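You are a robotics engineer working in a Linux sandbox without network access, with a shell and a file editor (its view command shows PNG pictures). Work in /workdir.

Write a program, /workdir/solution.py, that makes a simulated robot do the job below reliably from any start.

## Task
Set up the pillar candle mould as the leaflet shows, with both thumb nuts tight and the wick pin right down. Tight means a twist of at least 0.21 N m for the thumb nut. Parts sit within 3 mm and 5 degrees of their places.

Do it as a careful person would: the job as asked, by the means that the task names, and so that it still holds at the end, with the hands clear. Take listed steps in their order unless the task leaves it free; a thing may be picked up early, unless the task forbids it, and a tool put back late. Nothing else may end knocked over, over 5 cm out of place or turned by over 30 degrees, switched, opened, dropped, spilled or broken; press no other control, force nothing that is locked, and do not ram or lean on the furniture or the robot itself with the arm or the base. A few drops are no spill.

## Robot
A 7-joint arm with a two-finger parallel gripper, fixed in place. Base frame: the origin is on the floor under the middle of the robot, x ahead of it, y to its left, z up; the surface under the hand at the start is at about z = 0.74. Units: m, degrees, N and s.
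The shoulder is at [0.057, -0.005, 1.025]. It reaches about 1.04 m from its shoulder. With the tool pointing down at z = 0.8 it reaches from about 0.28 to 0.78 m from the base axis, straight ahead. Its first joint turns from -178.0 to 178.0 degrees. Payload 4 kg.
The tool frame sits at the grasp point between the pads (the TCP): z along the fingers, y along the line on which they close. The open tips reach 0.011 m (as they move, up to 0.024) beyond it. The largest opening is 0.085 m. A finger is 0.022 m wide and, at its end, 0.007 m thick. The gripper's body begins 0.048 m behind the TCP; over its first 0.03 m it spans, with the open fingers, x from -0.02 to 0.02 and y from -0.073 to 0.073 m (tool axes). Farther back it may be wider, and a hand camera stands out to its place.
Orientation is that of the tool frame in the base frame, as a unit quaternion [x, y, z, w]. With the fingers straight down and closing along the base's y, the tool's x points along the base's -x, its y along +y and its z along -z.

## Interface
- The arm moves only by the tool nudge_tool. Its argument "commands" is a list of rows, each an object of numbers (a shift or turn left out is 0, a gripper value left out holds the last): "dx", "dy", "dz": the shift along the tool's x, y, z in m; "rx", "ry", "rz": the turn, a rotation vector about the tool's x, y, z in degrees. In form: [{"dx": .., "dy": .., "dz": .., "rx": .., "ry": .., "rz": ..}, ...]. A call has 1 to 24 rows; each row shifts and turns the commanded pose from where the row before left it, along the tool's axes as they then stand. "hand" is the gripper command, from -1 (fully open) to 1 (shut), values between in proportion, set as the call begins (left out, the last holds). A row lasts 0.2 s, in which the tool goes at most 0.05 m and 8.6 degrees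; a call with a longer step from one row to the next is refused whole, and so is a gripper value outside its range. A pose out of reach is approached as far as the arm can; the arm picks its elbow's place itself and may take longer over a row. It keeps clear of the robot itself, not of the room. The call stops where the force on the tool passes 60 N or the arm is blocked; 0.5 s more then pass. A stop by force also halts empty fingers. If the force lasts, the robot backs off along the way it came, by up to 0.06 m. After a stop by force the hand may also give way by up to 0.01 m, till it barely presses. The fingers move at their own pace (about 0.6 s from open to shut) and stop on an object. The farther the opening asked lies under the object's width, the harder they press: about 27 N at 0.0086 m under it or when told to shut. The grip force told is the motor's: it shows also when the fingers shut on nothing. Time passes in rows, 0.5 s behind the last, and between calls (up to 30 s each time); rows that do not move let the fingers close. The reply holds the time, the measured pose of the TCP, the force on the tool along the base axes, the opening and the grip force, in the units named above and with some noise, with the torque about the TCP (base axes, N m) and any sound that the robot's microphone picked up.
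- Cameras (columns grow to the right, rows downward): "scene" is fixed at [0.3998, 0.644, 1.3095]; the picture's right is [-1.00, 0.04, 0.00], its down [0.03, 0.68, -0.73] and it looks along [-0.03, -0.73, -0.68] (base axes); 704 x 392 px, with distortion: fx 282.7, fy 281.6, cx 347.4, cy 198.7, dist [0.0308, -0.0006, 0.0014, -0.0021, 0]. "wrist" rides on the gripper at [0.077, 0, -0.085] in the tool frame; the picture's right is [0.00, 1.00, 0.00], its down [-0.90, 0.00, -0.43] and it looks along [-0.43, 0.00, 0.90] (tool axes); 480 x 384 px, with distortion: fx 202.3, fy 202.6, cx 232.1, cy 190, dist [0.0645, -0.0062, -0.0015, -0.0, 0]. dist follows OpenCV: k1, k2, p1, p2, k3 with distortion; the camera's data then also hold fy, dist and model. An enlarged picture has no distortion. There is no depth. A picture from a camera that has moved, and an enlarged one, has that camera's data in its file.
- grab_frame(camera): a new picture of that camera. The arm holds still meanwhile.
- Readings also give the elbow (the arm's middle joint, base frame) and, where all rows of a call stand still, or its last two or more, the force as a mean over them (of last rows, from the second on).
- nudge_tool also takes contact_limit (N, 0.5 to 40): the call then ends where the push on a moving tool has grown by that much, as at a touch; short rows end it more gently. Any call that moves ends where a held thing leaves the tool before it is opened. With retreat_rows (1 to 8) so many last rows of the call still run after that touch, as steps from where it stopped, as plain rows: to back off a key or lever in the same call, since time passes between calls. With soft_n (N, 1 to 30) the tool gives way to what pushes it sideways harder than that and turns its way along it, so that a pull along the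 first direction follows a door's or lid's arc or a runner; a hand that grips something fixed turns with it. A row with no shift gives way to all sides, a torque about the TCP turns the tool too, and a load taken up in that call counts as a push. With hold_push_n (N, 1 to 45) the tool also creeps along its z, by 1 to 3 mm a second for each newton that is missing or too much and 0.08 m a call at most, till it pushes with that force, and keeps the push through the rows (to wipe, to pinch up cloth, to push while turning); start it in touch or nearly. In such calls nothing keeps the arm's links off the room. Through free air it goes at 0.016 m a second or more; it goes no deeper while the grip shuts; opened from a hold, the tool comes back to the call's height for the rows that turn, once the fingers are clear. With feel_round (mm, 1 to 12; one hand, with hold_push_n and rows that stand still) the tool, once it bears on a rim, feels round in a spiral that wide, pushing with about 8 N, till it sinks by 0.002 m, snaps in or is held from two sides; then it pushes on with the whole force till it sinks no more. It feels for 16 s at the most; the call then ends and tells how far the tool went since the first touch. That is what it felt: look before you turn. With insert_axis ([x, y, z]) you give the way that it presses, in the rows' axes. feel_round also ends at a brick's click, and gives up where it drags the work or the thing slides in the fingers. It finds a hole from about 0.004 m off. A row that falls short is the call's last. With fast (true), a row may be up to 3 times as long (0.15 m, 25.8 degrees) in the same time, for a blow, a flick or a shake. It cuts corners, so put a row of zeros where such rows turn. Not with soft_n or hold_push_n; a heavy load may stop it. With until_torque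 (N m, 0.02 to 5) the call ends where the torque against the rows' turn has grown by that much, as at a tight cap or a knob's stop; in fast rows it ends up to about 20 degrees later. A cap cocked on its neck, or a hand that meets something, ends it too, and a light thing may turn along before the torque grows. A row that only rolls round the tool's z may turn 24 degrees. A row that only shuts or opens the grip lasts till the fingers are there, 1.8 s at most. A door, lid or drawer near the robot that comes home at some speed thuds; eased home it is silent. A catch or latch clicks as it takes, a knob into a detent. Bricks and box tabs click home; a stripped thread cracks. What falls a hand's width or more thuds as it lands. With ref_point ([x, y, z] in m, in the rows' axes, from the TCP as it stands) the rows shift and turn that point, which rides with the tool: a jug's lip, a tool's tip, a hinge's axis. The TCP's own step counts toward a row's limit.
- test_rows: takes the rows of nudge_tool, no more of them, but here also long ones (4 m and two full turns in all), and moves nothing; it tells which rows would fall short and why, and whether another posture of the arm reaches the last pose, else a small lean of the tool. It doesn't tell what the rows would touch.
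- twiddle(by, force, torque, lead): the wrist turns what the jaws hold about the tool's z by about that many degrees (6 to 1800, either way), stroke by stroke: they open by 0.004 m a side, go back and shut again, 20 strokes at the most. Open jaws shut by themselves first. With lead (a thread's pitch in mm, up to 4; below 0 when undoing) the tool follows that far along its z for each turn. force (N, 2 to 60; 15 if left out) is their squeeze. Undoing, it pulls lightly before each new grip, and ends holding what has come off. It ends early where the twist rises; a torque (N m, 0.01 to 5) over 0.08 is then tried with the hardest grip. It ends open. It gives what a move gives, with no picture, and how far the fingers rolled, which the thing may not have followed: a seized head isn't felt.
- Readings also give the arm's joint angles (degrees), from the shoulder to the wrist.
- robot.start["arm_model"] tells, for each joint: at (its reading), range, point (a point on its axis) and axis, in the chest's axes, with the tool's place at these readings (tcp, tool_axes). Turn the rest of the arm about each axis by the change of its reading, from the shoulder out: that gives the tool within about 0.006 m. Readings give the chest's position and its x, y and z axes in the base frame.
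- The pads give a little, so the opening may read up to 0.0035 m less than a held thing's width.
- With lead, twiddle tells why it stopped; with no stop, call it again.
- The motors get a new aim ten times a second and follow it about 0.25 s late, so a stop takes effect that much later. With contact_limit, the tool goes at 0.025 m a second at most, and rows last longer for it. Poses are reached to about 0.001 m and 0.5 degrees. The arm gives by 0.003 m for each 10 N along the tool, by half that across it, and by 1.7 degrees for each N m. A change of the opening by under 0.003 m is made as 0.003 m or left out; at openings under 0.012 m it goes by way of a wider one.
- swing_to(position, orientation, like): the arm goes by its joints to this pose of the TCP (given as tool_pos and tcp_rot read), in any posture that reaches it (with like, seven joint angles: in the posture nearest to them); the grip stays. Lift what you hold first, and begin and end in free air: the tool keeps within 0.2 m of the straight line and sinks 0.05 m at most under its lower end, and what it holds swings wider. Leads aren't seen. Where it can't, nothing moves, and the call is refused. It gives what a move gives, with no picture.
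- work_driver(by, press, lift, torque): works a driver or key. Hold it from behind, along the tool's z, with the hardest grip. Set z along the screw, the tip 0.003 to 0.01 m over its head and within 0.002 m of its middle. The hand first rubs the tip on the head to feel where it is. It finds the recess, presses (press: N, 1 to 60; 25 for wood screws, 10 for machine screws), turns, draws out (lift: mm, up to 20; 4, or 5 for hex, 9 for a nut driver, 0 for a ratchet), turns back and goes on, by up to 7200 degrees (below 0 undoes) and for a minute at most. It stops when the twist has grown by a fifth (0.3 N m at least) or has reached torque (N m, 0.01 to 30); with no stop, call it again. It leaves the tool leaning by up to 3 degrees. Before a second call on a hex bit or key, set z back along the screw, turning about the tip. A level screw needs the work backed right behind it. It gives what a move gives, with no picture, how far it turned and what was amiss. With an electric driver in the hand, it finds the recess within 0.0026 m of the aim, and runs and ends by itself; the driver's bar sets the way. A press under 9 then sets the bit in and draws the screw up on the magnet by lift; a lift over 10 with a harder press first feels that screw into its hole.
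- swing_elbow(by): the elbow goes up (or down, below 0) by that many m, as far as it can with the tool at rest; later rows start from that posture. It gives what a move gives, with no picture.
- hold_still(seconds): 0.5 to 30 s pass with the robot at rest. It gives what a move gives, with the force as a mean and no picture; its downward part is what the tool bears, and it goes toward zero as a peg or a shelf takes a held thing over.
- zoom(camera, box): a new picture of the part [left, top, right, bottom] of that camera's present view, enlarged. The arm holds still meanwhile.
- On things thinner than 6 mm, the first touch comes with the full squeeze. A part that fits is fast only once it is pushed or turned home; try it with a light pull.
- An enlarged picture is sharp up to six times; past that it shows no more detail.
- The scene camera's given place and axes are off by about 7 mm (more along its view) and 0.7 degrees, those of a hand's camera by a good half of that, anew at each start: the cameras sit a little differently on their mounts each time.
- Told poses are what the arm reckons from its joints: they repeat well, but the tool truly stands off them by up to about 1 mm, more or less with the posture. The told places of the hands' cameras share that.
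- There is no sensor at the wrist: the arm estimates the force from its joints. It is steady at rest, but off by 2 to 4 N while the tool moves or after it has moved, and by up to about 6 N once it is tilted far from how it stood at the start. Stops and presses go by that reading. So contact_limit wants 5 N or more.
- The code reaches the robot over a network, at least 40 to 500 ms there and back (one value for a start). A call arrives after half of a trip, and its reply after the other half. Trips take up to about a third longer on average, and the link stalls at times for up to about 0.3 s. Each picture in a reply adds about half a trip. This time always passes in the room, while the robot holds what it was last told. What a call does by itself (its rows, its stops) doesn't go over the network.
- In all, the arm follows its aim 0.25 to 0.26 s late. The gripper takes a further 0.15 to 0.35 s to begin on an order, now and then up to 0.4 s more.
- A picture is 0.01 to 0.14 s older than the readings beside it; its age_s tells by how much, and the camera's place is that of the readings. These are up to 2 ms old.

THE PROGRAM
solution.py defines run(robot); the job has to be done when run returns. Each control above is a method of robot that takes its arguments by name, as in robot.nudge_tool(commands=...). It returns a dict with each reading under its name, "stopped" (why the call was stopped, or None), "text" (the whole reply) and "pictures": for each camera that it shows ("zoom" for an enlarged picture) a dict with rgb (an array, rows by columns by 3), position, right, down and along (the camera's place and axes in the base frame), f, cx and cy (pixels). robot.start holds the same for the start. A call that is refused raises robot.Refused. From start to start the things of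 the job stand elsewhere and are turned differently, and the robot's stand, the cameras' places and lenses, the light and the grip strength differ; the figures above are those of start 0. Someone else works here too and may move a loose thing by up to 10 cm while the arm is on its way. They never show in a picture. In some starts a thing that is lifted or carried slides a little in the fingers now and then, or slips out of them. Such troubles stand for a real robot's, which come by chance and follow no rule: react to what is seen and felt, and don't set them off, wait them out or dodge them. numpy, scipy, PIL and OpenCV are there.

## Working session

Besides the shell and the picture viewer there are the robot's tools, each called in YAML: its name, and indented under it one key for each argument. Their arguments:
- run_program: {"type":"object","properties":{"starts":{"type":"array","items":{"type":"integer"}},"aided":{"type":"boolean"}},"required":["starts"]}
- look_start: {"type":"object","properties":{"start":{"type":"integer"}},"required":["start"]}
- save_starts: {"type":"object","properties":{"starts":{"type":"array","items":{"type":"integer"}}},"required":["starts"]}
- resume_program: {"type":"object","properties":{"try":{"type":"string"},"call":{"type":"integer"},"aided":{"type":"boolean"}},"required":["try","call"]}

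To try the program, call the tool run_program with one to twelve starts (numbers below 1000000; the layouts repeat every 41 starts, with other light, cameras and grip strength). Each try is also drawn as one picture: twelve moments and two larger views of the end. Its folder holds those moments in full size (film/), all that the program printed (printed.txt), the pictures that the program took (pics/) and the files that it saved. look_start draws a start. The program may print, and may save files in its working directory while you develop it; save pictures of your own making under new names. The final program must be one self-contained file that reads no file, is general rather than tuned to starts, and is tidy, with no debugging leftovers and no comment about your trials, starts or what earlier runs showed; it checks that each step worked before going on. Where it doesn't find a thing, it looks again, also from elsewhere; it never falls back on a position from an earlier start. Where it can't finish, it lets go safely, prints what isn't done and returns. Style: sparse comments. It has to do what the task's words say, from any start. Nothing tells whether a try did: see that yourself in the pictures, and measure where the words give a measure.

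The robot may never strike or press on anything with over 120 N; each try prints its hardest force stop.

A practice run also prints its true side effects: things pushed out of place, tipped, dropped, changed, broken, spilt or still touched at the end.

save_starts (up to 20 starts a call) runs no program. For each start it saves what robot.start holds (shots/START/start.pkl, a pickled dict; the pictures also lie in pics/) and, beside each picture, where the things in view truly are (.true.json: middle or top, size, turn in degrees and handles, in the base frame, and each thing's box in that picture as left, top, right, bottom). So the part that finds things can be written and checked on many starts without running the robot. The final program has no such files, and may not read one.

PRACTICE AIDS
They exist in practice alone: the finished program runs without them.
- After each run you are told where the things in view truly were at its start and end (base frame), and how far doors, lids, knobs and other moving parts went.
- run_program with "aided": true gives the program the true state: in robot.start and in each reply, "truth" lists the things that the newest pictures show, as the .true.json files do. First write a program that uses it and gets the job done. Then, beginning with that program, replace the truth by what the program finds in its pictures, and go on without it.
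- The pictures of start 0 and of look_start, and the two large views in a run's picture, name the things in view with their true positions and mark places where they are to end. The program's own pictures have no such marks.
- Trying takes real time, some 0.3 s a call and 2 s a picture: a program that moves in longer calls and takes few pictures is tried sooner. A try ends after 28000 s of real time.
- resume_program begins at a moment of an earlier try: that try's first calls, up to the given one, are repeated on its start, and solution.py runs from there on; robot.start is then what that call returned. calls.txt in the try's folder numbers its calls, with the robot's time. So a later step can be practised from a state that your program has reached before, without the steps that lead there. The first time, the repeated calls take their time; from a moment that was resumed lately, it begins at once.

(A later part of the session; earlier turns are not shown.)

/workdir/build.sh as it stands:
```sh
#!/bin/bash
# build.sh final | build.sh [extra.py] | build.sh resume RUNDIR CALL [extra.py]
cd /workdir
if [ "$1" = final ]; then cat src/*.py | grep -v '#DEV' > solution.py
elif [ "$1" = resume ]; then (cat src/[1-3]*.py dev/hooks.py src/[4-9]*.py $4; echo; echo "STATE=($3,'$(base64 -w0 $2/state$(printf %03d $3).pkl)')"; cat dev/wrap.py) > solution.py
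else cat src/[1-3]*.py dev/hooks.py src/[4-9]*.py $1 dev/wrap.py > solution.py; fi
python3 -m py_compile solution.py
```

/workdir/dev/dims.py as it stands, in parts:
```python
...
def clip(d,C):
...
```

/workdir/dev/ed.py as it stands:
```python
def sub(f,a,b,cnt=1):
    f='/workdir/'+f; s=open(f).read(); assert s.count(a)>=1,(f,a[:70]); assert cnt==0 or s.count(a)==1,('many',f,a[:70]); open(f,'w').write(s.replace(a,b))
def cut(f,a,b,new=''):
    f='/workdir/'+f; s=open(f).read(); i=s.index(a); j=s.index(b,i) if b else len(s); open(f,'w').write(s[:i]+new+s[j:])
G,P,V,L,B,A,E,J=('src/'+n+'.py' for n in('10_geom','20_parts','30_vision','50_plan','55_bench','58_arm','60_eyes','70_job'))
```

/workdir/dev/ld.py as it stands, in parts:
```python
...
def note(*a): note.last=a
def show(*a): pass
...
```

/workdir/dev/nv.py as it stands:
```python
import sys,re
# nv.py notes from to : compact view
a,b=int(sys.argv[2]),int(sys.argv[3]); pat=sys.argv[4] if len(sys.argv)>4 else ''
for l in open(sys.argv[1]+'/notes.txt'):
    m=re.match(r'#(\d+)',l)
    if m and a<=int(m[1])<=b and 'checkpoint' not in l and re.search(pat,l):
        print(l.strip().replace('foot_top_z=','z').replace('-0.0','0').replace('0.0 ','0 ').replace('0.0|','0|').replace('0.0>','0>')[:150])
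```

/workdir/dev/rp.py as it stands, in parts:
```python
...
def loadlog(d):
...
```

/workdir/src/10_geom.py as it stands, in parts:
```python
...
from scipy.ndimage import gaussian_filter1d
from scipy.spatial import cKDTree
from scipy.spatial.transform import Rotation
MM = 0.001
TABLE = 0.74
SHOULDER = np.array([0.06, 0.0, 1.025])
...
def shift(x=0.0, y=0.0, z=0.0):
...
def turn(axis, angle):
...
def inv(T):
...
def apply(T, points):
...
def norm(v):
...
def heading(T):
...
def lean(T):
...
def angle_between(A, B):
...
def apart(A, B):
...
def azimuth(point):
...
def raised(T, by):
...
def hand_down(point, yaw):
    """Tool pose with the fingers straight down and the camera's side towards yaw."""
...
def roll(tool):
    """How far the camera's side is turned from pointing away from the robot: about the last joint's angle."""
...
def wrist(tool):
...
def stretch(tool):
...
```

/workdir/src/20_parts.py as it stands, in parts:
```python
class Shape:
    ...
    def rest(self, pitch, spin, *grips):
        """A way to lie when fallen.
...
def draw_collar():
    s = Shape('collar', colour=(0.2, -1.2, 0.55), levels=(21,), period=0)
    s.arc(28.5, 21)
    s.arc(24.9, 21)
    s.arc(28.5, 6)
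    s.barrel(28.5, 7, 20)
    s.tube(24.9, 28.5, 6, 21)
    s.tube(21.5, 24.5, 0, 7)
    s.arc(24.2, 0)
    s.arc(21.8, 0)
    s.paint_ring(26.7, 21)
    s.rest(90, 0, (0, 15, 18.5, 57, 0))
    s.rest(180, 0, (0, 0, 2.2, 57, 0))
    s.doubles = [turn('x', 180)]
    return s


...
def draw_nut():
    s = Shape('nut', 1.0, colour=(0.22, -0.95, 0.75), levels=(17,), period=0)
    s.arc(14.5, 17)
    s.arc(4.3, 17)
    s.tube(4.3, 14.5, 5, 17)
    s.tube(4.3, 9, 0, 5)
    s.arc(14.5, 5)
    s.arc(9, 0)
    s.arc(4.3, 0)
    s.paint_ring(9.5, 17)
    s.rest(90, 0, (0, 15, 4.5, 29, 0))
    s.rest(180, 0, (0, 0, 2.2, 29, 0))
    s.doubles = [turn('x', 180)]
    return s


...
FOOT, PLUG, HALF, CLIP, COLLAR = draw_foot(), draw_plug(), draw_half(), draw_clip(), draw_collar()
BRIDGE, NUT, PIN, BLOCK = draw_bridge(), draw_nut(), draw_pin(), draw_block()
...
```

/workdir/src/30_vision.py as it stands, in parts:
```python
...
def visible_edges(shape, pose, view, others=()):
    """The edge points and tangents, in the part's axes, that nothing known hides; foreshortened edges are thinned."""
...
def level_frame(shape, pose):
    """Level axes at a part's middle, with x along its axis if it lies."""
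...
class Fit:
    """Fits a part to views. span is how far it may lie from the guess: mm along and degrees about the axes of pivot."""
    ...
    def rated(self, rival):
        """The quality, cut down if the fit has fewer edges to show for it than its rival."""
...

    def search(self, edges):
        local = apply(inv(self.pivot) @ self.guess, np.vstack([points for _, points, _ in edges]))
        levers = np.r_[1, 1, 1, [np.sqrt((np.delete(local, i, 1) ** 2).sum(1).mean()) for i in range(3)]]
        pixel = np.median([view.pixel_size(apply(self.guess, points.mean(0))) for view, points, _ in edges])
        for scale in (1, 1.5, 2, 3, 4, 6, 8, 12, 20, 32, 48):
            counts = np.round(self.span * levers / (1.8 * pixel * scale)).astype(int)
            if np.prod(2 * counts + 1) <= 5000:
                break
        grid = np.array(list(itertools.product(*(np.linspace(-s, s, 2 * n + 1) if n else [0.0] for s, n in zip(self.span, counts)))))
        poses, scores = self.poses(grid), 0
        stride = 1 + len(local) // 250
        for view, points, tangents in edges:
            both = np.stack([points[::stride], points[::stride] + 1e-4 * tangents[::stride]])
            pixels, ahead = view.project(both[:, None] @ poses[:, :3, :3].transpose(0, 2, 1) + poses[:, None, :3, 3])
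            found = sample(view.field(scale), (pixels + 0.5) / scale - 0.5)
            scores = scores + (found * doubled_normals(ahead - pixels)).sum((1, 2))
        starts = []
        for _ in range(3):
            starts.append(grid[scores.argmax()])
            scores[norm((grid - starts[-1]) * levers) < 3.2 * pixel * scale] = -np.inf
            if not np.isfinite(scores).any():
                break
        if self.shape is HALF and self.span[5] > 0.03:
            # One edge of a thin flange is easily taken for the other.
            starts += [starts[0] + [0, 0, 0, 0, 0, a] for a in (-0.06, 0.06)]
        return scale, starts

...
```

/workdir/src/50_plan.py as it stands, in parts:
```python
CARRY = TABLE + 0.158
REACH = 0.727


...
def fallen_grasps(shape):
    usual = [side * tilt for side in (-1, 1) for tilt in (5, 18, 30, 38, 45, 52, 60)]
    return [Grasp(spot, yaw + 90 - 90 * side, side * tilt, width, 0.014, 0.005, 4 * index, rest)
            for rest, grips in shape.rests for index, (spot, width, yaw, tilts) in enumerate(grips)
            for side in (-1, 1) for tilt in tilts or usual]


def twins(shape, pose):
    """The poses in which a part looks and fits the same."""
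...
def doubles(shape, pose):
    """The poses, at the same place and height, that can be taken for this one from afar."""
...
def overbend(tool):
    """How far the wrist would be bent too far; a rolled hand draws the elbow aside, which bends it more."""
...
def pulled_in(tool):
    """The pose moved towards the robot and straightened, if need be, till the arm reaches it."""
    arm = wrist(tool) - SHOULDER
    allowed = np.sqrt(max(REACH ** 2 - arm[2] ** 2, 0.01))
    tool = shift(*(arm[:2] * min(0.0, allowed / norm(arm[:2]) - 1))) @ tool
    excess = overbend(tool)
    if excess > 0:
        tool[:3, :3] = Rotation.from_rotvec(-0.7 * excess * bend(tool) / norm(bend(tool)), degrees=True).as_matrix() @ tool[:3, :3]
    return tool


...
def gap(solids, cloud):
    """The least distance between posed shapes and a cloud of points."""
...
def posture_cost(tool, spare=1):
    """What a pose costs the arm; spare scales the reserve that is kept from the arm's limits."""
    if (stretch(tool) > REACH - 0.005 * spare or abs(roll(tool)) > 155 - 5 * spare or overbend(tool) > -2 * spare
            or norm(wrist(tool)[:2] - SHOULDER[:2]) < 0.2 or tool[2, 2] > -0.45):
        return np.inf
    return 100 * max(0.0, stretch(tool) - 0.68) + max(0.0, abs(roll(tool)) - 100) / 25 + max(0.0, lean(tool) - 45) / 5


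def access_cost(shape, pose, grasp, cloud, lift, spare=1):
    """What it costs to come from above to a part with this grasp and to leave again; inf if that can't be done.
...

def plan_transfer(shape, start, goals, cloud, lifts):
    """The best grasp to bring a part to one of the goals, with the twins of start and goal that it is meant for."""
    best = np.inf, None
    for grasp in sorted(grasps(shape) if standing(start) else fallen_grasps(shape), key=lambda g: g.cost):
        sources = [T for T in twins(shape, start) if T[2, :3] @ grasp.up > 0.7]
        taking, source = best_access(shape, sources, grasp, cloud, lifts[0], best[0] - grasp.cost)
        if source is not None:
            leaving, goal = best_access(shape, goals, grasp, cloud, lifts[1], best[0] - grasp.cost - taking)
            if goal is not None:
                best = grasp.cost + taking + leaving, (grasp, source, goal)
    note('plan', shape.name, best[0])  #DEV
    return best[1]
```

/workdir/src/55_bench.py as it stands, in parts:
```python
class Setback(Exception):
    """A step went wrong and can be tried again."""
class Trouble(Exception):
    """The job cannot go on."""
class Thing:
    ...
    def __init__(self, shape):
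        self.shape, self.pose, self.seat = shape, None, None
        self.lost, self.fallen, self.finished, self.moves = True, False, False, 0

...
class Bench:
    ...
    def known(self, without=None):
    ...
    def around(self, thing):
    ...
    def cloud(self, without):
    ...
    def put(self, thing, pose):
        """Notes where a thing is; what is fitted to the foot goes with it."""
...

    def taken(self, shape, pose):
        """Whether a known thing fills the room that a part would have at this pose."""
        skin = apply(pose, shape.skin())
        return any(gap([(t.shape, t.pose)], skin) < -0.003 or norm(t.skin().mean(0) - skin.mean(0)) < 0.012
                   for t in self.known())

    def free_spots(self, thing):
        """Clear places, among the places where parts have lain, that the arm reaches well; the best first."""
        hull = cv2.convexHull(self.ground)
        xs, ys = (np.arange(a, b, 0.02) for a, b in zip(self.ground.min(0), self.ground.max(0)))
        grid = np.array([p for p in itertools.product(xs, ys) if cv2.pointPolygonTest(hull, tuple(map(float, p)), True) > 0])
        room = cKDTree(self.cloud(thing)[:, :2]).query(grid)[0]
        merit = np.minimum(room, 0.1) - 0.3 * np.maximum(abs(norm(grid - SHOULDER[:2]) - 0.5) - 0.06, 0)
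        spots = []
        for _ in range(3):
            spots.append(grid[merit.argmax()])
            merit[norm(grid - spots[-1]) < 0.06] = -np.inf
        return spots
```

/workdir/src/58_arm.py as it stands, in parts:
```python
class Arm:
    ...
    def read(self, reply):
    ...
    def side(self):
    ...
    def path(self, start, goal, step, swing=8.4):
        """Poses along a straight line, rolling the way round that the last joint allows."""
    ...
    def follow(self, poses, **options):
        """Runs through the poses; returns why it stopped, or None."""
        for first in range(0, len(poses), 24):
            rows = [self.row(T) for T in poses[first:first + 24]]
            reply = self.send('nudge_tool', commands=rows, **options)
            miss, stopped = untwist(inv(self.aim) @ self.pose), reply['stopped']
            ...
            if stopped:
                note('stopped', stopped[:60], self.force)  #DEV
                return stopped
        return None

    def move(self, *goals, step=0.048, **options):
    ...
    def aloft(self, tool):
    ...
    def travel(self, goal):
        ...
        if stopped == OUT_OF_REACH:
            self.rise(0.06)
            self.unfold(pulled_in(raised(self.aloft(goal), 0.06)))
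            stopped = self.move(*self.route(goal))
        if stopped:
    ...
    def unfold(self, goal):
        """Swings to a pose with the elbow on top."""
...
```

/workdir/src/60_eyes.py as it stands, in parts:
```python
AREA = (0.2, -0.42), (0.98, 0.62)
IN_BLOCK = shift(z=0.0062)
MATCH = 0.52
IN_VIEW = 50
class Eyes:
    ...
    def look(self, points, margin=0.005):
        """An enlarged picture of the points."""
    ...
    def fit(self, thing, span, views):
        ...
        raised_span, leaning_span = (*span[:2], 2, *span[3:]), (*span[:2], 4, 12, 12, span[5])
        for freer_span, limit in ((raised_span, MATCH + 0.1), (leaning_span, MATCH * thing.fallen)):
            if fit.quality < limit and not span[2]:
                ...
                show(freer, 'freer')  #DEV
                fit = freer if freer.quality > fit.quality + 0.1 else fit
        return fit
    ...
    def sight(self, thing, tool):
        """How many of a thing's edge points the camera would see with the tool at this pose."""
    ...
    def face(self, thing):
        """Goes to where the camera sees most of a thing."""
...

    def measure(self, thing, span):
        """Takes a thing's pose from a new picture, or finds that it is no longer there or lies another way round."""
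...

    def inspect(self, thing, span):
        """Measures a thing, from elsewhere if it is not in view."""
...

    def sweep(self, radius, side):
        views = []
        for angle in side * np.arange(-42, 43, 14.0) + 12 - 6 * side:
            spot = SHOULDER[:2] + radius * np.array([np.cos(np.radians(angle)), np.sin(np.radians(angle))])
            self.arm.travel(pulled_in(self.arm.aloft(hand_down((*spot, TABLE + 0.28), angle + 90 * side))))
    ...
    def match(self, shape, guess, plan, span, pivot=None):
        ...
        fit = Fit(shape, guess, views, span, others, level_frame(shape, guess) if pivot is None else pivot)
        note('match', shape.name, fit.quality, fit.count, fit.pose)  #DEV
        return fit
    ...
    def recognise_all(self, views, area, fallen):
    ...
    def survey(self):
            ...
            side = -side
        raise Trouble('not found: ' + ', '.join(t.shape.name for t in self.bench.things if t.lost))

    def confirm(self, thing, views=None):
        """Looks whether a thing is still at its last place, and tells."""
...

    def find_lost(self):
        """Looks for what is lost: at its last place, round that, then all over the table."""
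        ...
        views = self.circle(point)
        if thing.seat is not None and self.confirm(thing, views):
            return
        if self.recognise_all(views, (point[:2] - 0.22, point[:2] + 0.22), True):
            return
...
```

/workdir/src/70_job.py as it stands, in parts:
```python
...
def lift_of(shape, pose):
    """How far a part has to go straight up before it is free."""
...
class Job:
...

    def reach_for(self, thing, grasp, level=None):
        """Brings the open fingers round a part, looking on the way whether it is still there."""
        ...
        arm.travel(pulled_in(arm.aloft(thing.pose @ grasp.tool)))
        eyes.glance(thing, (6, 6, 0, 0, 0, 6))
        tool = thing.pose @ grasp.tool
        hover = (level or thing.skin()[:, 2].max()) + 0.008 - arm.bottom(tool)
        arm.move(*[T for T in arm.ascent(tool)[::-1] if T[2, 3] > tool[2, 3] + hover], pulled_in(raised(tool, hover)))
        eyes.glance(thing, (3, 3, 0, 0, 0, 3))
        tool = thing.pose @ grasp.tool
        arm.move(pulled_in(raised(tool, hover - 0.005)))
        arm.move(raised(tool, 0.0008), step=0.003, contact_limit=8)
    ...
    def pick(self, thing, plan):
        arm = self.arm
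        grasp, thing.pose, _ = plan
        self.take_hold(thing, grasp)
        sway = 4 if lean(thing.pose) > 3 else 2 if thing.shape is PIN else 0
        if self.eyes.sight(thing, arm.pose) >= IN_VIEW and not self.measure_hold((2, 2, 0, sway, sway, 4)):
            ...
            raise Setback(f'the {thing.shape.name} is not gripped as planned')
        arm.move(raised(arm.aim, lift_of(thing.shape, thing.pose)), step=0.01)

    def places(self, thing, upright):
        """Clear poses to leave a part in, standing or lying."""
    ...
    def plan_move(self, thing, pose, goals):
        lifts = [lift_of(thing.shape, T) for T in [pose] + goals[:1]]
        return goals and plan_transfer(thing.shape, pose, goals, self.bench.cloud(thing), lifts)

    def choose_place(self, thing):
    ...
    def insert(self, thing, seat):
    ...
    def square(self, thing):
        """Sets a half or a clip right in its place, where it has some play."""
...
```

```bash
cd /workdir && grep "clip" runs/021_start8/notes.txt | grep -v "match\|plan" | cut -c1-130 | sed 's/foot_top.*//' | head -30;  python3 dev/mm.py runs/022_start19 3 -s0.8 o058 o059 o062 o065 o070 o073; python3 dev/nv.py runs/022_start19 200 220 | grep -v "^#[0-9]* match" | cut -c1-150 | sed 's/z\[.*//' | tail -22
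```

```text
#25 o8 found clip q0.84 n235 d <-1.8 -0.9 0.0|0.0 0.0 -6.6> err[1.2 0.3 0.0] tilt=0 
#25 o9 found clip q0.77 n325 d <-1.7 -2.7 0.0|0.0 0.0 -10.0> err[0.7 0.1 0.0] tilt=0 
#152 o55 see clip q0.82 n110 d <-0.7 -0.6 0.0|0.0 0.0 -1.0> err[-0.0 -0.4 0.0] tilt=0 
#154 o56 see clip q0.74 n133 d <0.5 0.1 0.0|0.0 0.0 0.1> err[0.4 -0.3 0.0] tilt=0 
#158 o57 held clip q0.67 n105 d <0.5 -0.1 0.0|0.0 0.0 0.6> err[-0.1 -0.0 -0.0] tilt=1 
#162 INJECTED clip <596.1 27.5 897.7|0.1 0.1 -121.5>
#162 SETBACK injected slip of the clip
#164 o58 see clip q0.07 n107 d <5.0 -3.6 0.0|0.0 0.0 -0.4> err[-40.2 -5.4 157.7] tilt=0 
#164 o59 freer clip q0.07 n111 d <5.0 -3.6 -0.1|0.0 0.0 -0.1> err[-40.1 -5.4 157.6] tilt=0 
#173 o60 found clip q0.80 n482 d <-0.3 -0.1 -0.3|0.0 0.0 -0.7> err[0.1 -0.5 -0.4] tilt=90 
#176 o61 see clip q0.75 n165 d <0.0 -3.8 0.0|0.0 0.0 0.2> err[-0.1 -3.3 -0.1] tilt=90 
#178 o62 see clip q0.66 n111 d <-0.4 3.2 0.0|0.0 0.0 0.0> err[-0.5 -0.1 -0.1] tilt=90 
#182 o63 held clip q0.69 n89 d <-0.0 -0.2 0.0|-0.2 -0.0 0.1> err[0.5 -0.3 0.1] tilt=90 
#186 o64 held clip q0.71 n92 d <0.0 0.0 -0.0|0.0 0.1 0.0> err[1.0 -0.8 0.4] tilt=90 
#186 o65 held clip q0.74 n85 d <0.3 0.1 -0.7|0.0 1.1 0.0> err[1.4 -0.8 -0.3] tilt=90 
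#195 o66 see clip q0.67 n138 d <0.5 -0.3 0.0|0.0 0.0 0.1> err[0.0 -0.5 -0.1] tilt=90 
#197 o67 see clip q0.64 n113 d <0.4 -0.6 0.0|0.0 0.0 0.3> err[0.4 -1.0 -0.1] tilt=90 
#201 o68 held clip q0.69 n92 d <0.1 -0.2 0.0|-0.8 0.2 -0.1> err[0.6 -0.1 0.1] tilt=90 
#206 o69 held clip q0.75 n98 d <-0.0 0.0 -0.1|-0.0 -0.1 -0.3> err[0.1 0.1 -0.8] tilt=0 
#206 o70 held clip q0.75 n93 d <0.1 -0.0 0.2|0.0 -0.2 -0.1> err[0.3 0.1 -0.6] tilt=0 
#214 o71 see clip q0.84 n122 d <-0.6 -0.6 0.0|0.0 0.0 -0.9> err[0.6 -0.2 0.0] tilt=0 
#216 o72 see clip q0.83 n123 d <-0.0 0.4 0.0|0.0 0.0 -0.2> err[0.5 0.3 0.0] tilt=0 
#220 o73 held clip q0.86 n93 d <0.2 0.0 -0.0|0.0 0.0 0.3> err[0.4 0.5 0.0] tilt=0 
#224 INJECTED clip <581.6 11.2 897.8|-0.3 0.2 -79.0>
#224 SETBACK injected slip of the clip
#226 o74 see clip q0.13 n94 d <-0.5 2.3 0.0|0.0 0.0 0.8> err[-8.0 6.5 157.8] tilt=0 
#226 o75 freer clip q0.08 n98 d <-1.4 2.7 0.4|0.0 0.0 5.6> err[-8.8 7.0 158.1] tilt=0 
#238 o76 found clip q0.82 n601 d <-1.6 0.4 0.0|0.0 0.0 -9.7> err[0.3 0.2 -0.0] tilt=0 
#241 o77 see clip q0.84 n120 d <0.4 0.1 0.0|0.0 0.0 -1.0> err[0.6 0.3 -0.0] tilt=0 
#243 o78 see clip q0.84 n123 d <-0.1 0.2 0.0|0.0 0.0 -0.1> err[0.5 0.6 -0.0] tilt=0 
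#200 o93 see clip q0.63 n163 d <-3.5 -1.2 0|0 0 0> err[0.6 1.4 3.0] tilt=90 
#200 plan clip 3.75
#203 o94 see clip q0.67 n99 d <0.6 1.2 0|0 0 -0.3> err[0 0.6 2.7] tilt=21 
#203 o95 rival clip q0.51 n98 d <-0.5 -0.4 0|0 0 -0.6> err[0 0.3 2.7] tilt=21 
#206 down [0 0.6 0.8]mm [-0.6 -0.6 0.1]
#207 grip 0.0181 [-0.3 -0.1 -1.0]
#209 plan clip 2.96
#211 o96 held clip q0.65 n77 d <0 -0.1 5.6|0.3 -0.3 0> err[0.1 0.2 2.7] tilt=1 
#211 o97 held clip q0.70 n83 d <0.6 -0.1 1.8|0.3 -3.2 0> err[-0.7 0.3 -1.3] tilt=1 
#213 set down <0.1 0.7 -3.0|0.1 0 -0.1> [-1.6 0.3 1.3]
```

View /workdir/dev/v.png

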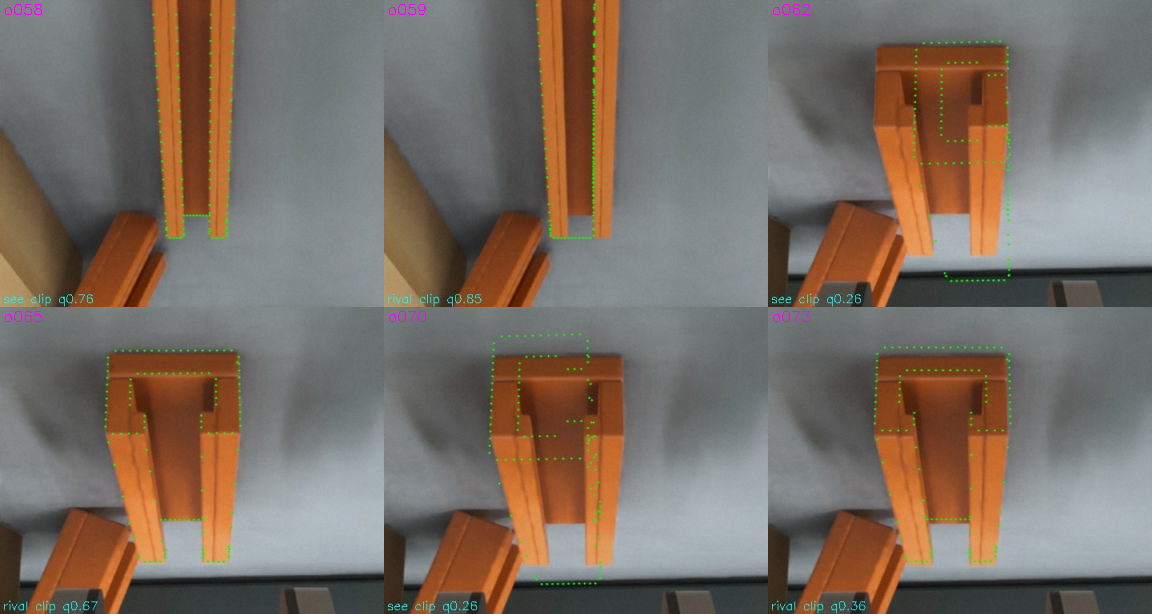

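```bash
cd /workdir && grep "clip\|SETB" runs/021_start8/notes.txt | grep -v "match\|plan" | cut -c1-130 | sed 's/foot_top.*//' | tail -n +31 | head -24; tail -5 runs/022_start19/notes.txt | cut -c1-200
```

```text
#247 o79 held clip q0.77 n94 d <-0.0 0.0 0.0|0.0 0.0 -1.1> err[0.6 -0.4 -0.0] tilt=1 
#251 o80 held clip q0.76 n93 d <0.0 0.1 0.2|0.1 -0.1 -0.1> err[-0.6 -0.6 0.4] tilt=1 
#251 o81 held clip q0.82 n92 d <1.2 0.1 -0.5|0.2 -0.7 0.0> err[0.3 -0.6 -0.3] tilt=1 
#255 o85 held clip q0.75 n93 d <0.0 0.0 0.0|0.1 -0.0 -0.1> err[-0.2 -0.3 0.2] tilt=1 
#255 o86 held clip q0.82 n93 d <1.5 0.1 -1.0|0.2 -0.8 0.0> err[1.0 -0.3 -0.8] tilt=1 
#261 o87 see clip q0.74 n106 d <-0.6 -0.9 0.0|0.0 0.0 -0.8> err[-0.5 0.2 0.0] tilt=0 
#261 seated clip <-0.6 -0.9 0.0|0.0 0.0 -0.8>
#266 o88 see clip q0.60 n100 d <0.6 -0.2 0.0|0.0 0.0 0.2> err[0.3 0.1 0.0] tilt=0 
#266 o89 freer clip q0.60 n100 d <0.7 -0.1 0.4|0.0 0.0 0.2> err[0.3 0.2 0.4] tilt=0 
#268 o90 see clip q0.59 n110 d <-0.3 0.7 0.0|0.0 0.0 0.0> err[-0.0 0.8 0.0] tilt=0 
#268 o91 freer clip q0.58 n110 d <-0.3 0.7 0.1|0.0 0.0 0.1> err[-0.0 0.9 0.1] tilt=0 
#272 o92 held clip q0.47 n87 d <-0.1 -0.4 0.0|0.0 0.0 -0.4> err[0.7 -0.4 -0.0] tilt=0 
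#272 o93 held clip q0.48 n88 d <-0.5 -0.1 0.6|0.5 0.1 -0.3> err[0.3 -0.3 0.6] tilt=0 
#272 o94 held clip q0.46 n67 d <-7.6 -0.0 -8.7|0.0 -32.8 -0.0> err[-21.0 -0.0 -17.0] tilt=0 
#272 o95 held clip q0.38 n82 d <-7.3 0.0 -7.8|0.5 12.6 -0.0> err[-0.1 -0.3 -7.0] tilt=0 
#275 o96 held clip q0.40 n88 d <-0.0 0.1 0.1|0.0 -0.1 -0.1> err[0.7 0.3 -0.1] tilt=1 
#275 o97 held clip q0.46 n88 d <-6.0 0.0 -5.0|-0.0 7.7 -0.0> err[-1.5 0.3 -4.6] tilt=1 
#275 o98 held clip q0.22 n87 d <-3.5 -1.8 -3.5|1.6 3.6 10.7> err[-0.7 -3.2 -3.4] tilt=1 
#275 o99 held clip q0.38 n107 d <-9.8 0.1 -0.1|-0.0 -31.6 0.0> err[-23.0 0.4 -8.2] tilt=1 
#275 o100 held clip q0.39 n91 d <-6.4 1.7 -4.4|-6.3 7.5 -5.3> err[-1.7 5.3 -4.1] tilt=1 
#277 o101 held clip q0.49 n88 d <0.0 0.2 -0.0|0.1 -0.1 -0.0> err[0.4 0.2 -0.2] tilt=1 
#277 o102 held clip q0.51 n89 d <-5.2 0.0 -6.1|-0.1 7.2 -0.0> err[-1.1 0.1 -5.7] tilt=1 
#277 o103 held clip q0.46 n88 d <-0.2 0.4 0.4|0.4 0.0 0.1> err[0.2 0.2 0.1] tilt=1 
#277 o104 held clip q0.52 n67 d <-3.8 -0.5 -14.4|-0.0 -32.8 -0.0> err[-17.5 -0.5 -23.0] tilt=1 
#209 plan clip 2.96
#211 o96 held clip q0.65 n77 d <-0.0 -0.1 5.6|0.3 -0.3 -0.0> err[0.1 0.2 2.7] tilt=1 foot_top_z=[0.772, 0.833]
#211 o97 held clip q0.70 n83 d <0.6 -0.1 1.8|0.3 -3.2 -0.0> err[-0.7 0.3 -1.3] tilt=1 foot_top_z=[0.772, 0.833]
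#213 set down <0.1 0.7 -3.0|0.1 -0.0 -0.1> [-1.6 0.3 1.3]
#216 == checkpoint
```

```bash
cd /workdir && python3 - <<'E'
exec(open('dev/ed.py').read())
# 1 reach near the shoulder
sub(L,"REACH = 0.727\n","NEAREST, REACH = 0.29, 0.727\n")
sub(L,'''    """The pose moved towards the robot and straightened, if need be, till the arm reaches it."""
    arm = wrist(tool) - SHOULDER
    allowed = np.sqrt(max(REACH ** 2 - arm[2] ** 2, 0.01))
    tool = shift(*(arm[:2] * min(0.0, allowed / norm(arm[:2]) - 1))) @ tool
''','''    """The pose moved towards or from the robot and straightened, if need be, till the arm reaches it."""
    arm = wrist(tool) - SHOULDER
    allowed = np.sqrt(np.maximum(np.square([NEAREST, REACH]) - arm[2] ** 2, 0.01))
    tool = shift(*(arm[:2] * (np.clip(norm(arm[:2]), *allowed) / norm(arm[:2]) - 1))) @ tool
''')
sub(L,'''    if (stretch(tool) > REACH - 0.005 * spare or abs(roll(tool)) > 155 - 5 * spare or overbend(tool) > -2 * spare
            or norm(wrist(tool)[:2] - SHOULDER[:2]) < 0.2 or tool[2, 2] > -0.45):
        return np.inf
    return 100 * max(0.0, stretch(tool) - 0.68) + max(0.0, abs(roll(tool)) - 100) / 25 + max(0.0, lean(tool) - 45) / 5
''','''    if (not NEAREST + 0.01 * spare < stretch(tool) < REACH - 0.005 * spare or abs(roll(tool)) > 155 - 5 * spare
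            or overbend(tool) > -2 * spare or norm(wrist(tool)[:2] - SHOULDER[:2]) < 0.2 or tool[2, 2] > -0.45):
        return np.inf
    return (100 * max(0.0, stretch(tool) - 0.68, (0.35 - stretch(tool)) / 3) + max(0.0, abs(roll(tool)) - 100) / 25
            + max(0.0, lean(tool) - 45) / 5)
''')
sub(A,'''            self.unfold(pulled_in(raised(self.aloft(goal), 0.06)))
''','''            way = turn('z', azimuth(wrist(goal)))
            self.unfold(hand_down(apply(way, np.array([0.5, 0, TABLE + 0.33])), heading(way) + np.clip(roll(goal), -120, 120)))
''')
# 5 hard stops
sub(A,'''                note('stopped', stopped[:60], self.force)  #DEV
''','''                note('stopped', stopped[:60], self.force)  #DEV
                if not options and 'force' in stopped:
                    raise Setback('the arm ran into something')
''')
# 2 upside-down grips
sub(L,"width, 0.014, 0.005, 4 * index, rest)","width, 0.014, 0.005 if lean(rest) > 45 else 0.0068, 4 * index, rest)")
sub(P,"s.rest(180, 0, (0, 0, 2.2, 29, 0))","s.rest(180, 0, (0, 0, 1.7, 29, 0))")
sub(P,"s.rest(180, 0, (0, 0, 2.2, 57, 0))","s.rest(180, 0, (0, 0, 1.7, 57, 0))")
sub(E,"((raised_span, MATCH + 0.1), (leaning_span, MATCH * thing.fallen))","((raised_span, MATCH + 0.1 + 0.12 * thing.fallen), (leaning_span, MATCH * thing.fallen))")
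sub(E,"fit = freer if freer.quality > fit.quality + 0.1 else fit","fit = freer if freer.rated(fit) > fit.quality + 0.1 else fit")
# 3 taken
cut(B,"    def taken(self","    def free_spots",'''    def taken(self, shape, pose):
        """Whether a known thing fills the room that a part would have at this pose."""
        skin = apply(pose, shape.skin())
        for thing in self.known():
            if thing.shape in (FOOT, PIN):
                depth = -gap([(thing.shape, thing.pose)], skin)
            else:
                depth = depth_within(thing.shape.hull(), apply(inv(thing.pose), skin))
            if depth > 0.004 or norm(thing.skin().mean(0) - skin.mean(0)) < 0.012:
                return True
        return False

''')
sub(B,"depth = depth_within(thing.shape.hull(), apply(inv(thing.pose), skin))","""planes = ConvexHull(thing.skin()).equations
                depth = -(skin @ planes[:, :3].T + planes[:, 3]).max(1).min()""")
sub(G,"import cKDTree","import ConvexHull, cKDTree")
sub(E,'''        note('match', shape.name''','''        unscreened = sum(len(visible_edges(shape, fit.pose, view)[0]) for view in views)
        fit.quality *= min(1.0, fit.count / max(0.45 * unscreened, 100))
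        note('match', shape.name''')
# 6 doubles on two views
cut(E,"    def measure(self","    def inspect",'''    def other_way_round(self, thing, views):
        """Takes a pose that is easily mistaken for a loose thing's own if it fits clearly better, and tells."""
        shape, others = thing.shape, self.bench.around(thing)
        own, *rivals = (Fit(shape, T, views, (6, 6, 1, 0, 0, 6), others, level_frame(shape, T))
                        for T in [thing.pose] + doubles(shape, thing.pose))
        rival = max(rivals, key=lambda fit: fit.rated(own))
        show(own, 'own'), show(rival, 'rival')  #DEV
        better = rival.rated(own) > max(own.quality, MATCH) + 0.08
        if better:
            self.bench.put(thing, rival.pose)
        return better

    def measure(self, thing, span, earlier=()):
        """Takes a thing's pose from a new picture, or finds that it is no longer there or lies another way round."""
        shape, views = thing.shape, [self.look(thing.skin(), (span[0] + 2) * MM)]
        fit = self.fit(thing, span, views)
        doubtful = thing.seat is None and shape.doubles and fit.quality < (0.75 if earlier else MATCH)
        if doubtful and self.other_way_round(thing, views + list(earlier)):
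            raise Setback(f'the {shape.name} lies another way round')
        if fit.quality < MATCH:
            thing.lost = True
            raise Setback(f'the {shape.name} is not where it was')
        self.bench.put(thing, fit.pose)
        return views

    def glance(self, thing, span, earlier=()):
        """Measures a thing if it is in view."""
        return self.measure(thing, span, earlier) if self.sight(thing, self.arm.pose) >= IN_VIEW else []

''')
# 4 search
sub(E,"AREA = (0.2, -0.42), (0.98, 0.62)\n","AREA, WIDE_AREA = ((0.2, -0.42), (0.98, 0.62)), ((0.2, -0.72), (0.98, 0.72))\n")
sub(E,'''    def sweep(self, radius, side):
        views = []
        for angle in side * np.arange(-42, 43, 14.0) + 12 - 6 * side:
''','''    def sweep(self, radius, side, first=-30, last=54):
        views = []
        for angle in np.arange(first, last + 1, 14.0)[::side] - 6 * side:
''')
cut(E,"        if self.recognise_all(views, (point","        raise Trouble('not found: ' + ', '.join(t.shape.name for t in self.bench.things if t.lost))\n\0" if False else None,'''        if self.search(views, (point[:2] - 0.22, point[:2] + 0.22)):
            return
        for radius in (0.58, 0.43, 0.66):
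            if self.search(self.sweep(radius, self.arm.side(), -58, 54), WIDE_AREA):
                return
        raise Trouble('not found: ' + ', '.join(t.shape.name for t in self.bench.things if t.lost))
''')
sub(E,"    def find_lost(self):",'''    def search(self, views, area):
        """Looks for the lost things in the views and checks each find from close by; tells if all are found."""
        lost = [t for t in self.bench.things if t.lost]
        self.recognise_all(views, area, True)
        return all([not t.lost and self.confirm(t, MATCH - 0.04) for t in lost])

    def find_lost(self):''')
cut(E,"    def confirm(self","    def search(self",'''    def confirm(self, thing, least=MATCH + 0.08, views=None):
        """Looks whether a thing is at its noted place, and tells."""
        if views is None:
            self.face(thing)
            views = [self.look(thing.skin(), 0.008)]
        fit = self.fit(thing, (6, 6, 0, 0, 0, 6), views)
        if fit.quality > least:
            self.bench.put(thing, fit.pose)
        else:
            thing.lost = True
        return not thing.lost

''')
sub(E,"self.confirm(thing, views):","self.confirm(thing, views=views):")
# reach_for
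sub(J,'''        eyes.glance(thing, (6, 6, 0, 0, 0, 6))
        tool = thing.pose @ grasp.tool
''','''        views = eyes.glance(thing, (6, 6, 0, 0, 0, 6))
        tool = self.clear_grasp(thing, grasp)
''')
sub(J,'''        eyes.glance(thing, (3, 3, 0, 0, 0, 3))
        tool = thing.pose @ grasp.tool
''','''        eyes.glance(thing, (3, 3, 0, 0, 0, 3), views)
        tool = self.clear_grasp(thing, grasp)
''')
sub(J,"    def reach_for(self",'''    def clear_grasp(self, thing, grasp):
        """The tool's pose for a grasp, if that is still clear after the part has been measured anew."""
        if access_cost(thing.shape, thing.pose, grasp, self.bench.cloud(thing), 0, -0.7) == np.inf:
            raise Setback(f'the way to the {thing.shape.name} is not clear')
        return thing.pose @ grasp.tool

    def reach_for(self''')
# 7 failed grips
sub(B,"self.shape, self.pose, self.seat = shape, None, None","self.shape, self.pose, self.seat, self.failed_grips = shape, None, None, []")
sub(L,'''def plan_transfer(shape, start, goals, cloud, lifts):''','''def plan_transfer(shape, start, goals, cloud, lifts, shunned):''')
sub(L,'''        sources = [T for T in twins(shape, start) if T[2, :3] @ grasp.up > 0.7]
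''','''        sources = [T for T in twins(shape, start) if T[2, :3] @ grasp.up > 0.7
                   and not any(apart(T @ grasp.tool, S) < 0.008 and angle_between(T @ grasp.tool, S) < 20 for S in shunned)]
''')
sub(J,'''        return goals and plan_transfer(thing.shape, pose, goals, self.bench.cloud(thing), lifts)
''','''        plan = functools.partial(plan_transfer, thing.shape, pose, goals, self.bench.cloud(thing), lifts)
        return goals and (thing.failed_grips and plan(thing.failed_grips) or plan([]))
''')
sub(J,'''        grasp, thing.pose, _ = plan
''','''        grasp, thing.pose, _ = plan
        thing.failed_grips.append(thing.pose @ grasp.tool)
''')
sub(J,'''        arm.move(raised(arm.aim, lift_of(thing.shape, thing.pose)), step=0.01)
''','''        arm.move(raised(arm.aim, lift_of(thing.shape, thing.pose)), step=0.01)
        thing.failed_grips.clear()
''')
E
sed -n '/def search/,$p' src/60_eyes.py; grep -n "stopped" runs/022_start18/notes.txt | head -3; python3 - <<'E'
import sys; sys.path.insert(0,'/workdir/dev')
from rp import *
log=loadlog('/workdir/runs/022_start18')
for i in (51,238,435,437): print(i,log[i][0],{k:v for k,v in log[i][1].items() if k!='commands'},log[i][2]['stopped'], [l for l in log[i][2]['text'].split('\n') if 'reach' in l])
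E
```

```text
    def search(self, views, area):
        """Looks for the lost things in the views and checks each find from close by; tells if all are found."""
        lost = [t for t in self.bench.things if t.lost]
        self.recognise_all(views, area, True)
        return all([not t.lost and self.confirm(t, MATCH - 0.04) for t in lost])

    def find_lost(self):
        """Looks for what is lost: at its last place, round that, then all over the table."""
        thing = next(t for t in self.bench.things if t.lost)
        if self.confirm(thing):
            return
        if thing.shape is PIN:
            self.confirm(self.bench.loose(BLOCK)[0])
        point = thing.skin().mean(0)
        views = self.circle(point)
        if thing.seat is not None and self.confirm(thing, views=views):
            return
        if self.search(views, (point[:2] - 0.22, point[:2] + 0.22)):
            return
        for radius in (0.58, 0.43, 0.66):
            if self.search(self.sweep(radius, self.arm.side(), -58, 54), WIDE_AREA):
                return
        raise Trouble('not found: ' + ', '.join(t.shape.name for t in self.bench.things if t.lost))
68:#51 stopped stopped in row 5: the held thing left the tool; the commande [1.4 0.9 -0.4]
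210:#192 stopped stopped in row 6: the force on the tool changed by as much a [0.8 0.0 0.5]
223:#211 stopped stopped in row 7: the force on the tool changed by as much a [0.4 -0.5 -1.4]
51 nudge_tool {} stopped in row 5: the held thing left the tool; the commanded pose is now the measured one []
238 nudge_tool {} None ['out of reach, approached as far as the arm can: row 5 (row 5: joint 5, 7 at its end (1 is at the shoulder); short by 0.001 m and 7.0 degrees)']
435 nudge_tool {} stopped in row 8: the force on the tool passed its limit at 62 N (the readings are from after the stop); the commanded pose is now the measured one []
437 nudge_tool {'contact_limit': 8} stopped in row 3: the force on the tool changed by as much as was asked; the commanded pose now lies on the row's line, as far along as the tool got []
```

```bash
cd /workdir && python3 dev/nv.py runs/022_start18 40 62 | cut -c1-150 | sed 's/z\[.*//'; python3 dev/calls.py runs/022_start18 46 56 | cut -c1-170; python3 dev/nv.py runs/022_start18 186 245 | cut -c1-130 | sed 's/z\[.*//' | grep -v "match"
```

```text
#40 o19 held plug q0.95 n115 d <0 0 -0.1|0 0 0> err[-0.4 0 0.8] tilt=1 
#40 o20 held plug q0.95 n115 d <0.1 0 -0.1|0 0 0> err[-0.3 0 0.8] tilt=1 
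#42 in 0 0 7 [0.2 0.3 -0.7]mm [-0.6 -0.1 5.1]
#45 o21 see plug q0.86 n140 d <0.6 0.2 1.0|0 0 0> err[-0.1 -1.1 1.0] tilt=0 
#45 seated plug <0.6 0.2 1.0|0 0 0>
#50 pressed -1.43 [-4.6 -1.1 24.5]
#51 stopped stopped in row 5: the held thing left the tool; the commande [1.4 0.9 -0.4]
#52 plan half 1.25
#56 o22 see half q0.81 n213 d <-0.8 -0.2 0|0 0 -0.1> err[0.8 -0.7 0.0] tilt=0 
#58 o23 see half q0.81 n176 d <-0.9 -0.6 0|0 0 -0.3> err[-0.1 -1.3 0.0] tilt=0 
#60 down [0 -0.3 0.4]mm [0.5 0 -0.3]
#61 grip 0.0065 [0.3 0.2 -0.2]
#62 o24 held half q0.72 n127 d <-0.9 -1.2 0|0 0 -3.0> err[0 -1.4 0.0] tilt=1 
46 nudge 11 {} cmd [ 0.2 -0.1  9.7  0.4 -1.  -2.1] got [-0.3  0.3 10.5  0.1 -0.9 -2.1] F [0.3 0.1 0.2] 
47 nudge 1 {'hand': 0.5294117647058824} cmd [0. 0. 0. 0. 0. 0.] got [ 0.1  0.  -0.7 -0.   0.   0. ] F [0.3 0.  0.2] 
48 nudge 1 {} cmd [ 0.1  0.   7.8  0.  -0.   0. ] got [ 0.1 -0.3  7.9 -0.   0.   0. ] F [ 1.1  1.1 -0.1] 
49 nudge 24 {'contact_limit': 25} cmd [ 0.1  0.  23.1 -0.  -0.  -0. ] got [ 0.6 -0.2  9.5 -0.3 -0.  -0. ] F [-5.2 -1.7 22.9] 
50 nudge 1 {'contact_limit': 25} cmd [0.  0.  0.9 0.  0.  0. ] got [ 0.   0.  -0.   0.1  0.1  0. ] F [-4.6 -1.1 24.5] 
51 nudge 5 {} cmd [  0.   0. -18.   0.   0.   0.] got [-0.2  0.4 -3.4  0.1 -0.   0. ] F [ 1.4  0.9 -0.4] stopped in row 5: th
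52 nudge 1 {} cmd [ -0.1   0.1 -14.   -0.   -0.1   0. ] got [ -0.2   0.5 -14.4  -0.    0.    0. ] F [ 0.9  0.5 -0.1] 
53 nudge 6 {} cmd [   0.1    0.  -103.8    0.     0.     0. ] got [   0.4    0.  -103.6   -0.     0.     0. ] F [ 0.8  1.3 -0.5] 
54 nudge 1 {'hand': 0.48235294117647054} cmd [0. 0. 0. 0. 0. 0.] got [-0.   0.   0.2 -0.   0.   0. ] F [ 0.8  1.4 -0.5] 
55 nudge 18 {} cmd [ -89.9 -185.3   -1.4   10.4    6.1 -117.8] got [ -89.8 -185.3   -0.5   10.5    5.6 -117.8] F [1.  1.  1.2] 
#186 o73 held clip q0.73 n127 d <0.1 -0.4 0|0.2 0.5 0.2> err[0.4 -0.3 -1.3] tilt=90 
#188 plan clip 6.15
#190 o74 held clip q0.78 n132 d <0 0 -0.2|0 0.4 0> err[0.6 -0.5 -1.7] tilt=91 
#190 o75 held clip q0.82 n130 d <-0.6 0.1 0.8|0 -0.4 0> err[-0.1 -0.5 -0.7] tilt=91 
#192 stopped stopped in row 6: the force on the tool changed by as much a [0.8 0 0.5]
#192 set down <0.3 -1.5 0.4|0.3 -0.1 0.2> [0.8 0 0.5]
#195 plan clip 6.15
#198 o76 see clip q0.86 n167 d <-1.3 -0.1 0|0 0 0.1> err[-1.3 0.2 0.2] tilt=90 
#200 o77 see clip q0.73 n128 d <0.8 -0.1 0|0 0 0> err[-0.5 0.2 0.2] tilt=90 
#200 o78 rival clip q0.47 n113 d <0.9 0 0|0 0 -0.2> err[-0.5 0.3 0.2] tilt=90 
#202 down [-0.4 0.5 0.6]mm [-1.7 0 1.1]
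#203 grip 0.018 [-1.3 0.6 -0.3]
#204 o79 held clip q0.80 n106 d <-0.7 -0.4 0|0 -0.3 -0.2> err[-1.2 0.4 -0.2] tilt=90 
#206 plan clip 3.91
#209 o80 held clip q0.81 n104 d <0 0 0|0.1 0.1 0> err[0.5 0.7 0.1] tilt=0 
#209 o81 held clip q0.84 n104 d <-0.2 0 -0.5|0.1 0.2 0.1> err[0.3 0.7 -0.4] tilt=0 
#211 stopped stopped in row 7: the force on the tool changed by as much a [0.4 -0.5 -1.4]
#211 set down <0.2 0.2 0.3|0 0.1 0> [0.4 -0.5 -1.4]
#214 plan clip 3.91
#218 o82 see clip q0.83 n116 d <-1.2 -0.1 0|0 0 0.1> err[-0.8 0.4 0.0] tilt=0 
#220 o83 see clip q0.69 n133 d <0.9 -0.4 0|0 0 -0.1> err[0.1 0 0.0] tilt=0 
#220 o84 rival clip q0.60 n117 d <-0.9 0.7 0|0 0 -0.1> err[-0.1 0.3 0.0] tilt=0 
#222 down [0.2 -0.3 0.4]mm [0.1 1.2 0.0]
#223 grip 0.018 [0.2 0.4 0.0]
#224 o85 held clip q0.66 n112 d <-0.2 0.3 0|0 0 0.7> err[-0.2 0.2 0.0] tilt=0 
#228 o86 held clip q0.74 n111 d <0 -0.1 0.1|-0.1 -0.1 -0.3> err[0.4 0.8 -0.7] tilt=1 
#228 o87 held clip q0.75 n113 d <-0.5 -0.1 0.6|-0.2 0.1 -0.1> err[0 0.8 -0.2] tilt=1 
#229 o88 see foot q0.94 n321 d <-0.8 -0.2 0|0 0 -0.1> err[-0.1 -0.6 0] tilt=0 
#230 o89 see half q0.87 n170 d <-0.1 0.6 0|0 0 -0.2> err[0.7 0.7 0.0] tilt=0 
#230 o90 see half q0.89 n179 d <0.4 -0.5 0|0 0 -0.2> err[-0.9 -0.7 0.0] tilt=0 
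#232 o91 held clip q0.77 n111 d <0 0 0|-0.1 -0.1 -0.2> err[0.7 0.2 0.4] tilt=1 
#232 o92 held clip q0.78 n111 d <0.1 0 -0.1|-0.1 -0.1 -0.1> err[0.8 0.2 0.3] tilt=1 
#235 in 0 0 7 [0.3 0 -0.1]mm [-0.6 0.2 5.2]
#238 stopped out of reach [0.6 0.7 -0.9]
#242 o93 see clip q0.87 n92 d <0.5 0.3 0|0 0 0.3> err[0.1 0.8 0.0] tilt=0 
#242 seated clip <0.5 0.3 0|0 0 0.3>
#244 o94 see foot q0.93 n232 d <0.1 1.4 0|0 0 -0.1> err[0 0.8 0.0] tilt=0 
#245 o95 see clip q0.80 n49 d <0.5 -0.8 0|0 0 -0.3> err[0.3 1.1 0.0] tilt=0 
#245 misfit clip <0.5 -0.8 0|0 0 -0.3>
```

```bash
cd /workdir && ls runs/022_start16/state3[23]* runs/022_start18/state39* runs/022_start19/state1[45]*; ./build.sh resume runs/022_start18 399
```

```text
runs/022_start16/state320.pkl
runs/022_start16/state331.pkl
runs/022_start18/state396.pkl
runs/022_start18/state399.pkl
runs/022_start19/state140.pkl
runs/022_start19/state151.pkl
runs/022_start19/state155.pkl
```

resume_program:
  try: "022_start18"
  call: 399
  aided: true

```text
start 18: the program ran to its end; ended at 1578 s after 198 calls; force stops 0; side effects: none; picture: runs/023_start18/film.png
truly, at the start (base frame, m): mould foot middle [0.607, 0.153, 0.81], turned 92.0 degrees; mould plug middle [0.716, 0.061, 0.751], turned 52.0 degrees; mould half middle [0.683, 0.339, 0.78], turned -150.0 degrees; mould clip middle [0.59, 0.028, 0.77], turned -89.0 degrees; mould half middle [0.55, 0.317, 0.78], turned 24.0 degrees; mould clip middle [0.641, -0.057, 0.77], turned -93.0 degrees; pouring collar middle [0.406, 0.18, 0.75], turned 132.0 degrees; mould bridge middle [0.49, 0.207, 0.751], turned -91.0 degrees; wick pin middle [0.736, -0.081, 0.81], turned -59.0 degrees; thumb nut middle [0.414, -0.092, 0.748], turned 93.0 degrees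; thumb nut middle [0.622, -0.108, 0.748], turned 149.0 degrees
truly, at the end (base frame, m): mould foot middle [0.607, 0.153, 0.81], turned 92.0 degrees; mould plug middle [0.608, 0.153, 0.767], turned 6.0 degrees; mould half middle [0.607, 0.167, 0.8], turned 91.0 degrees; mould clip middle [0.567, 0.152, 0.786], turned 92.0 degrees; mould half middle [0.608, 0.139, 0.8], turned -89.0 degrees; mould clip middle [0.647, 0.153, 0.786], turned -88.0 degrees; pouring collar middle [0.608, 0.154, 0.843], turned 165.0 degrees; mould bridge middle [0.607, 0.153, 0.865], turned -88.0 degrees; wick pin middle [0.607, 0.153, 0.831], turned -58.0 degrees; thumb nut middle [0.605, 0.213, 0.874], turned -145.0 degrees; thumb nut middle [0.609, 0.093, 0.874], turned -134.0 degrees; leaflet middle [0.92, 0.104, 0.873], turned -82.0 degrees; pin block middle [0.737, -0.081, 0.76], turned -59.0 degrees
Trying again: the nut is not where it was.
Trying again: the nut is not where it was.
The mould is set up.
```

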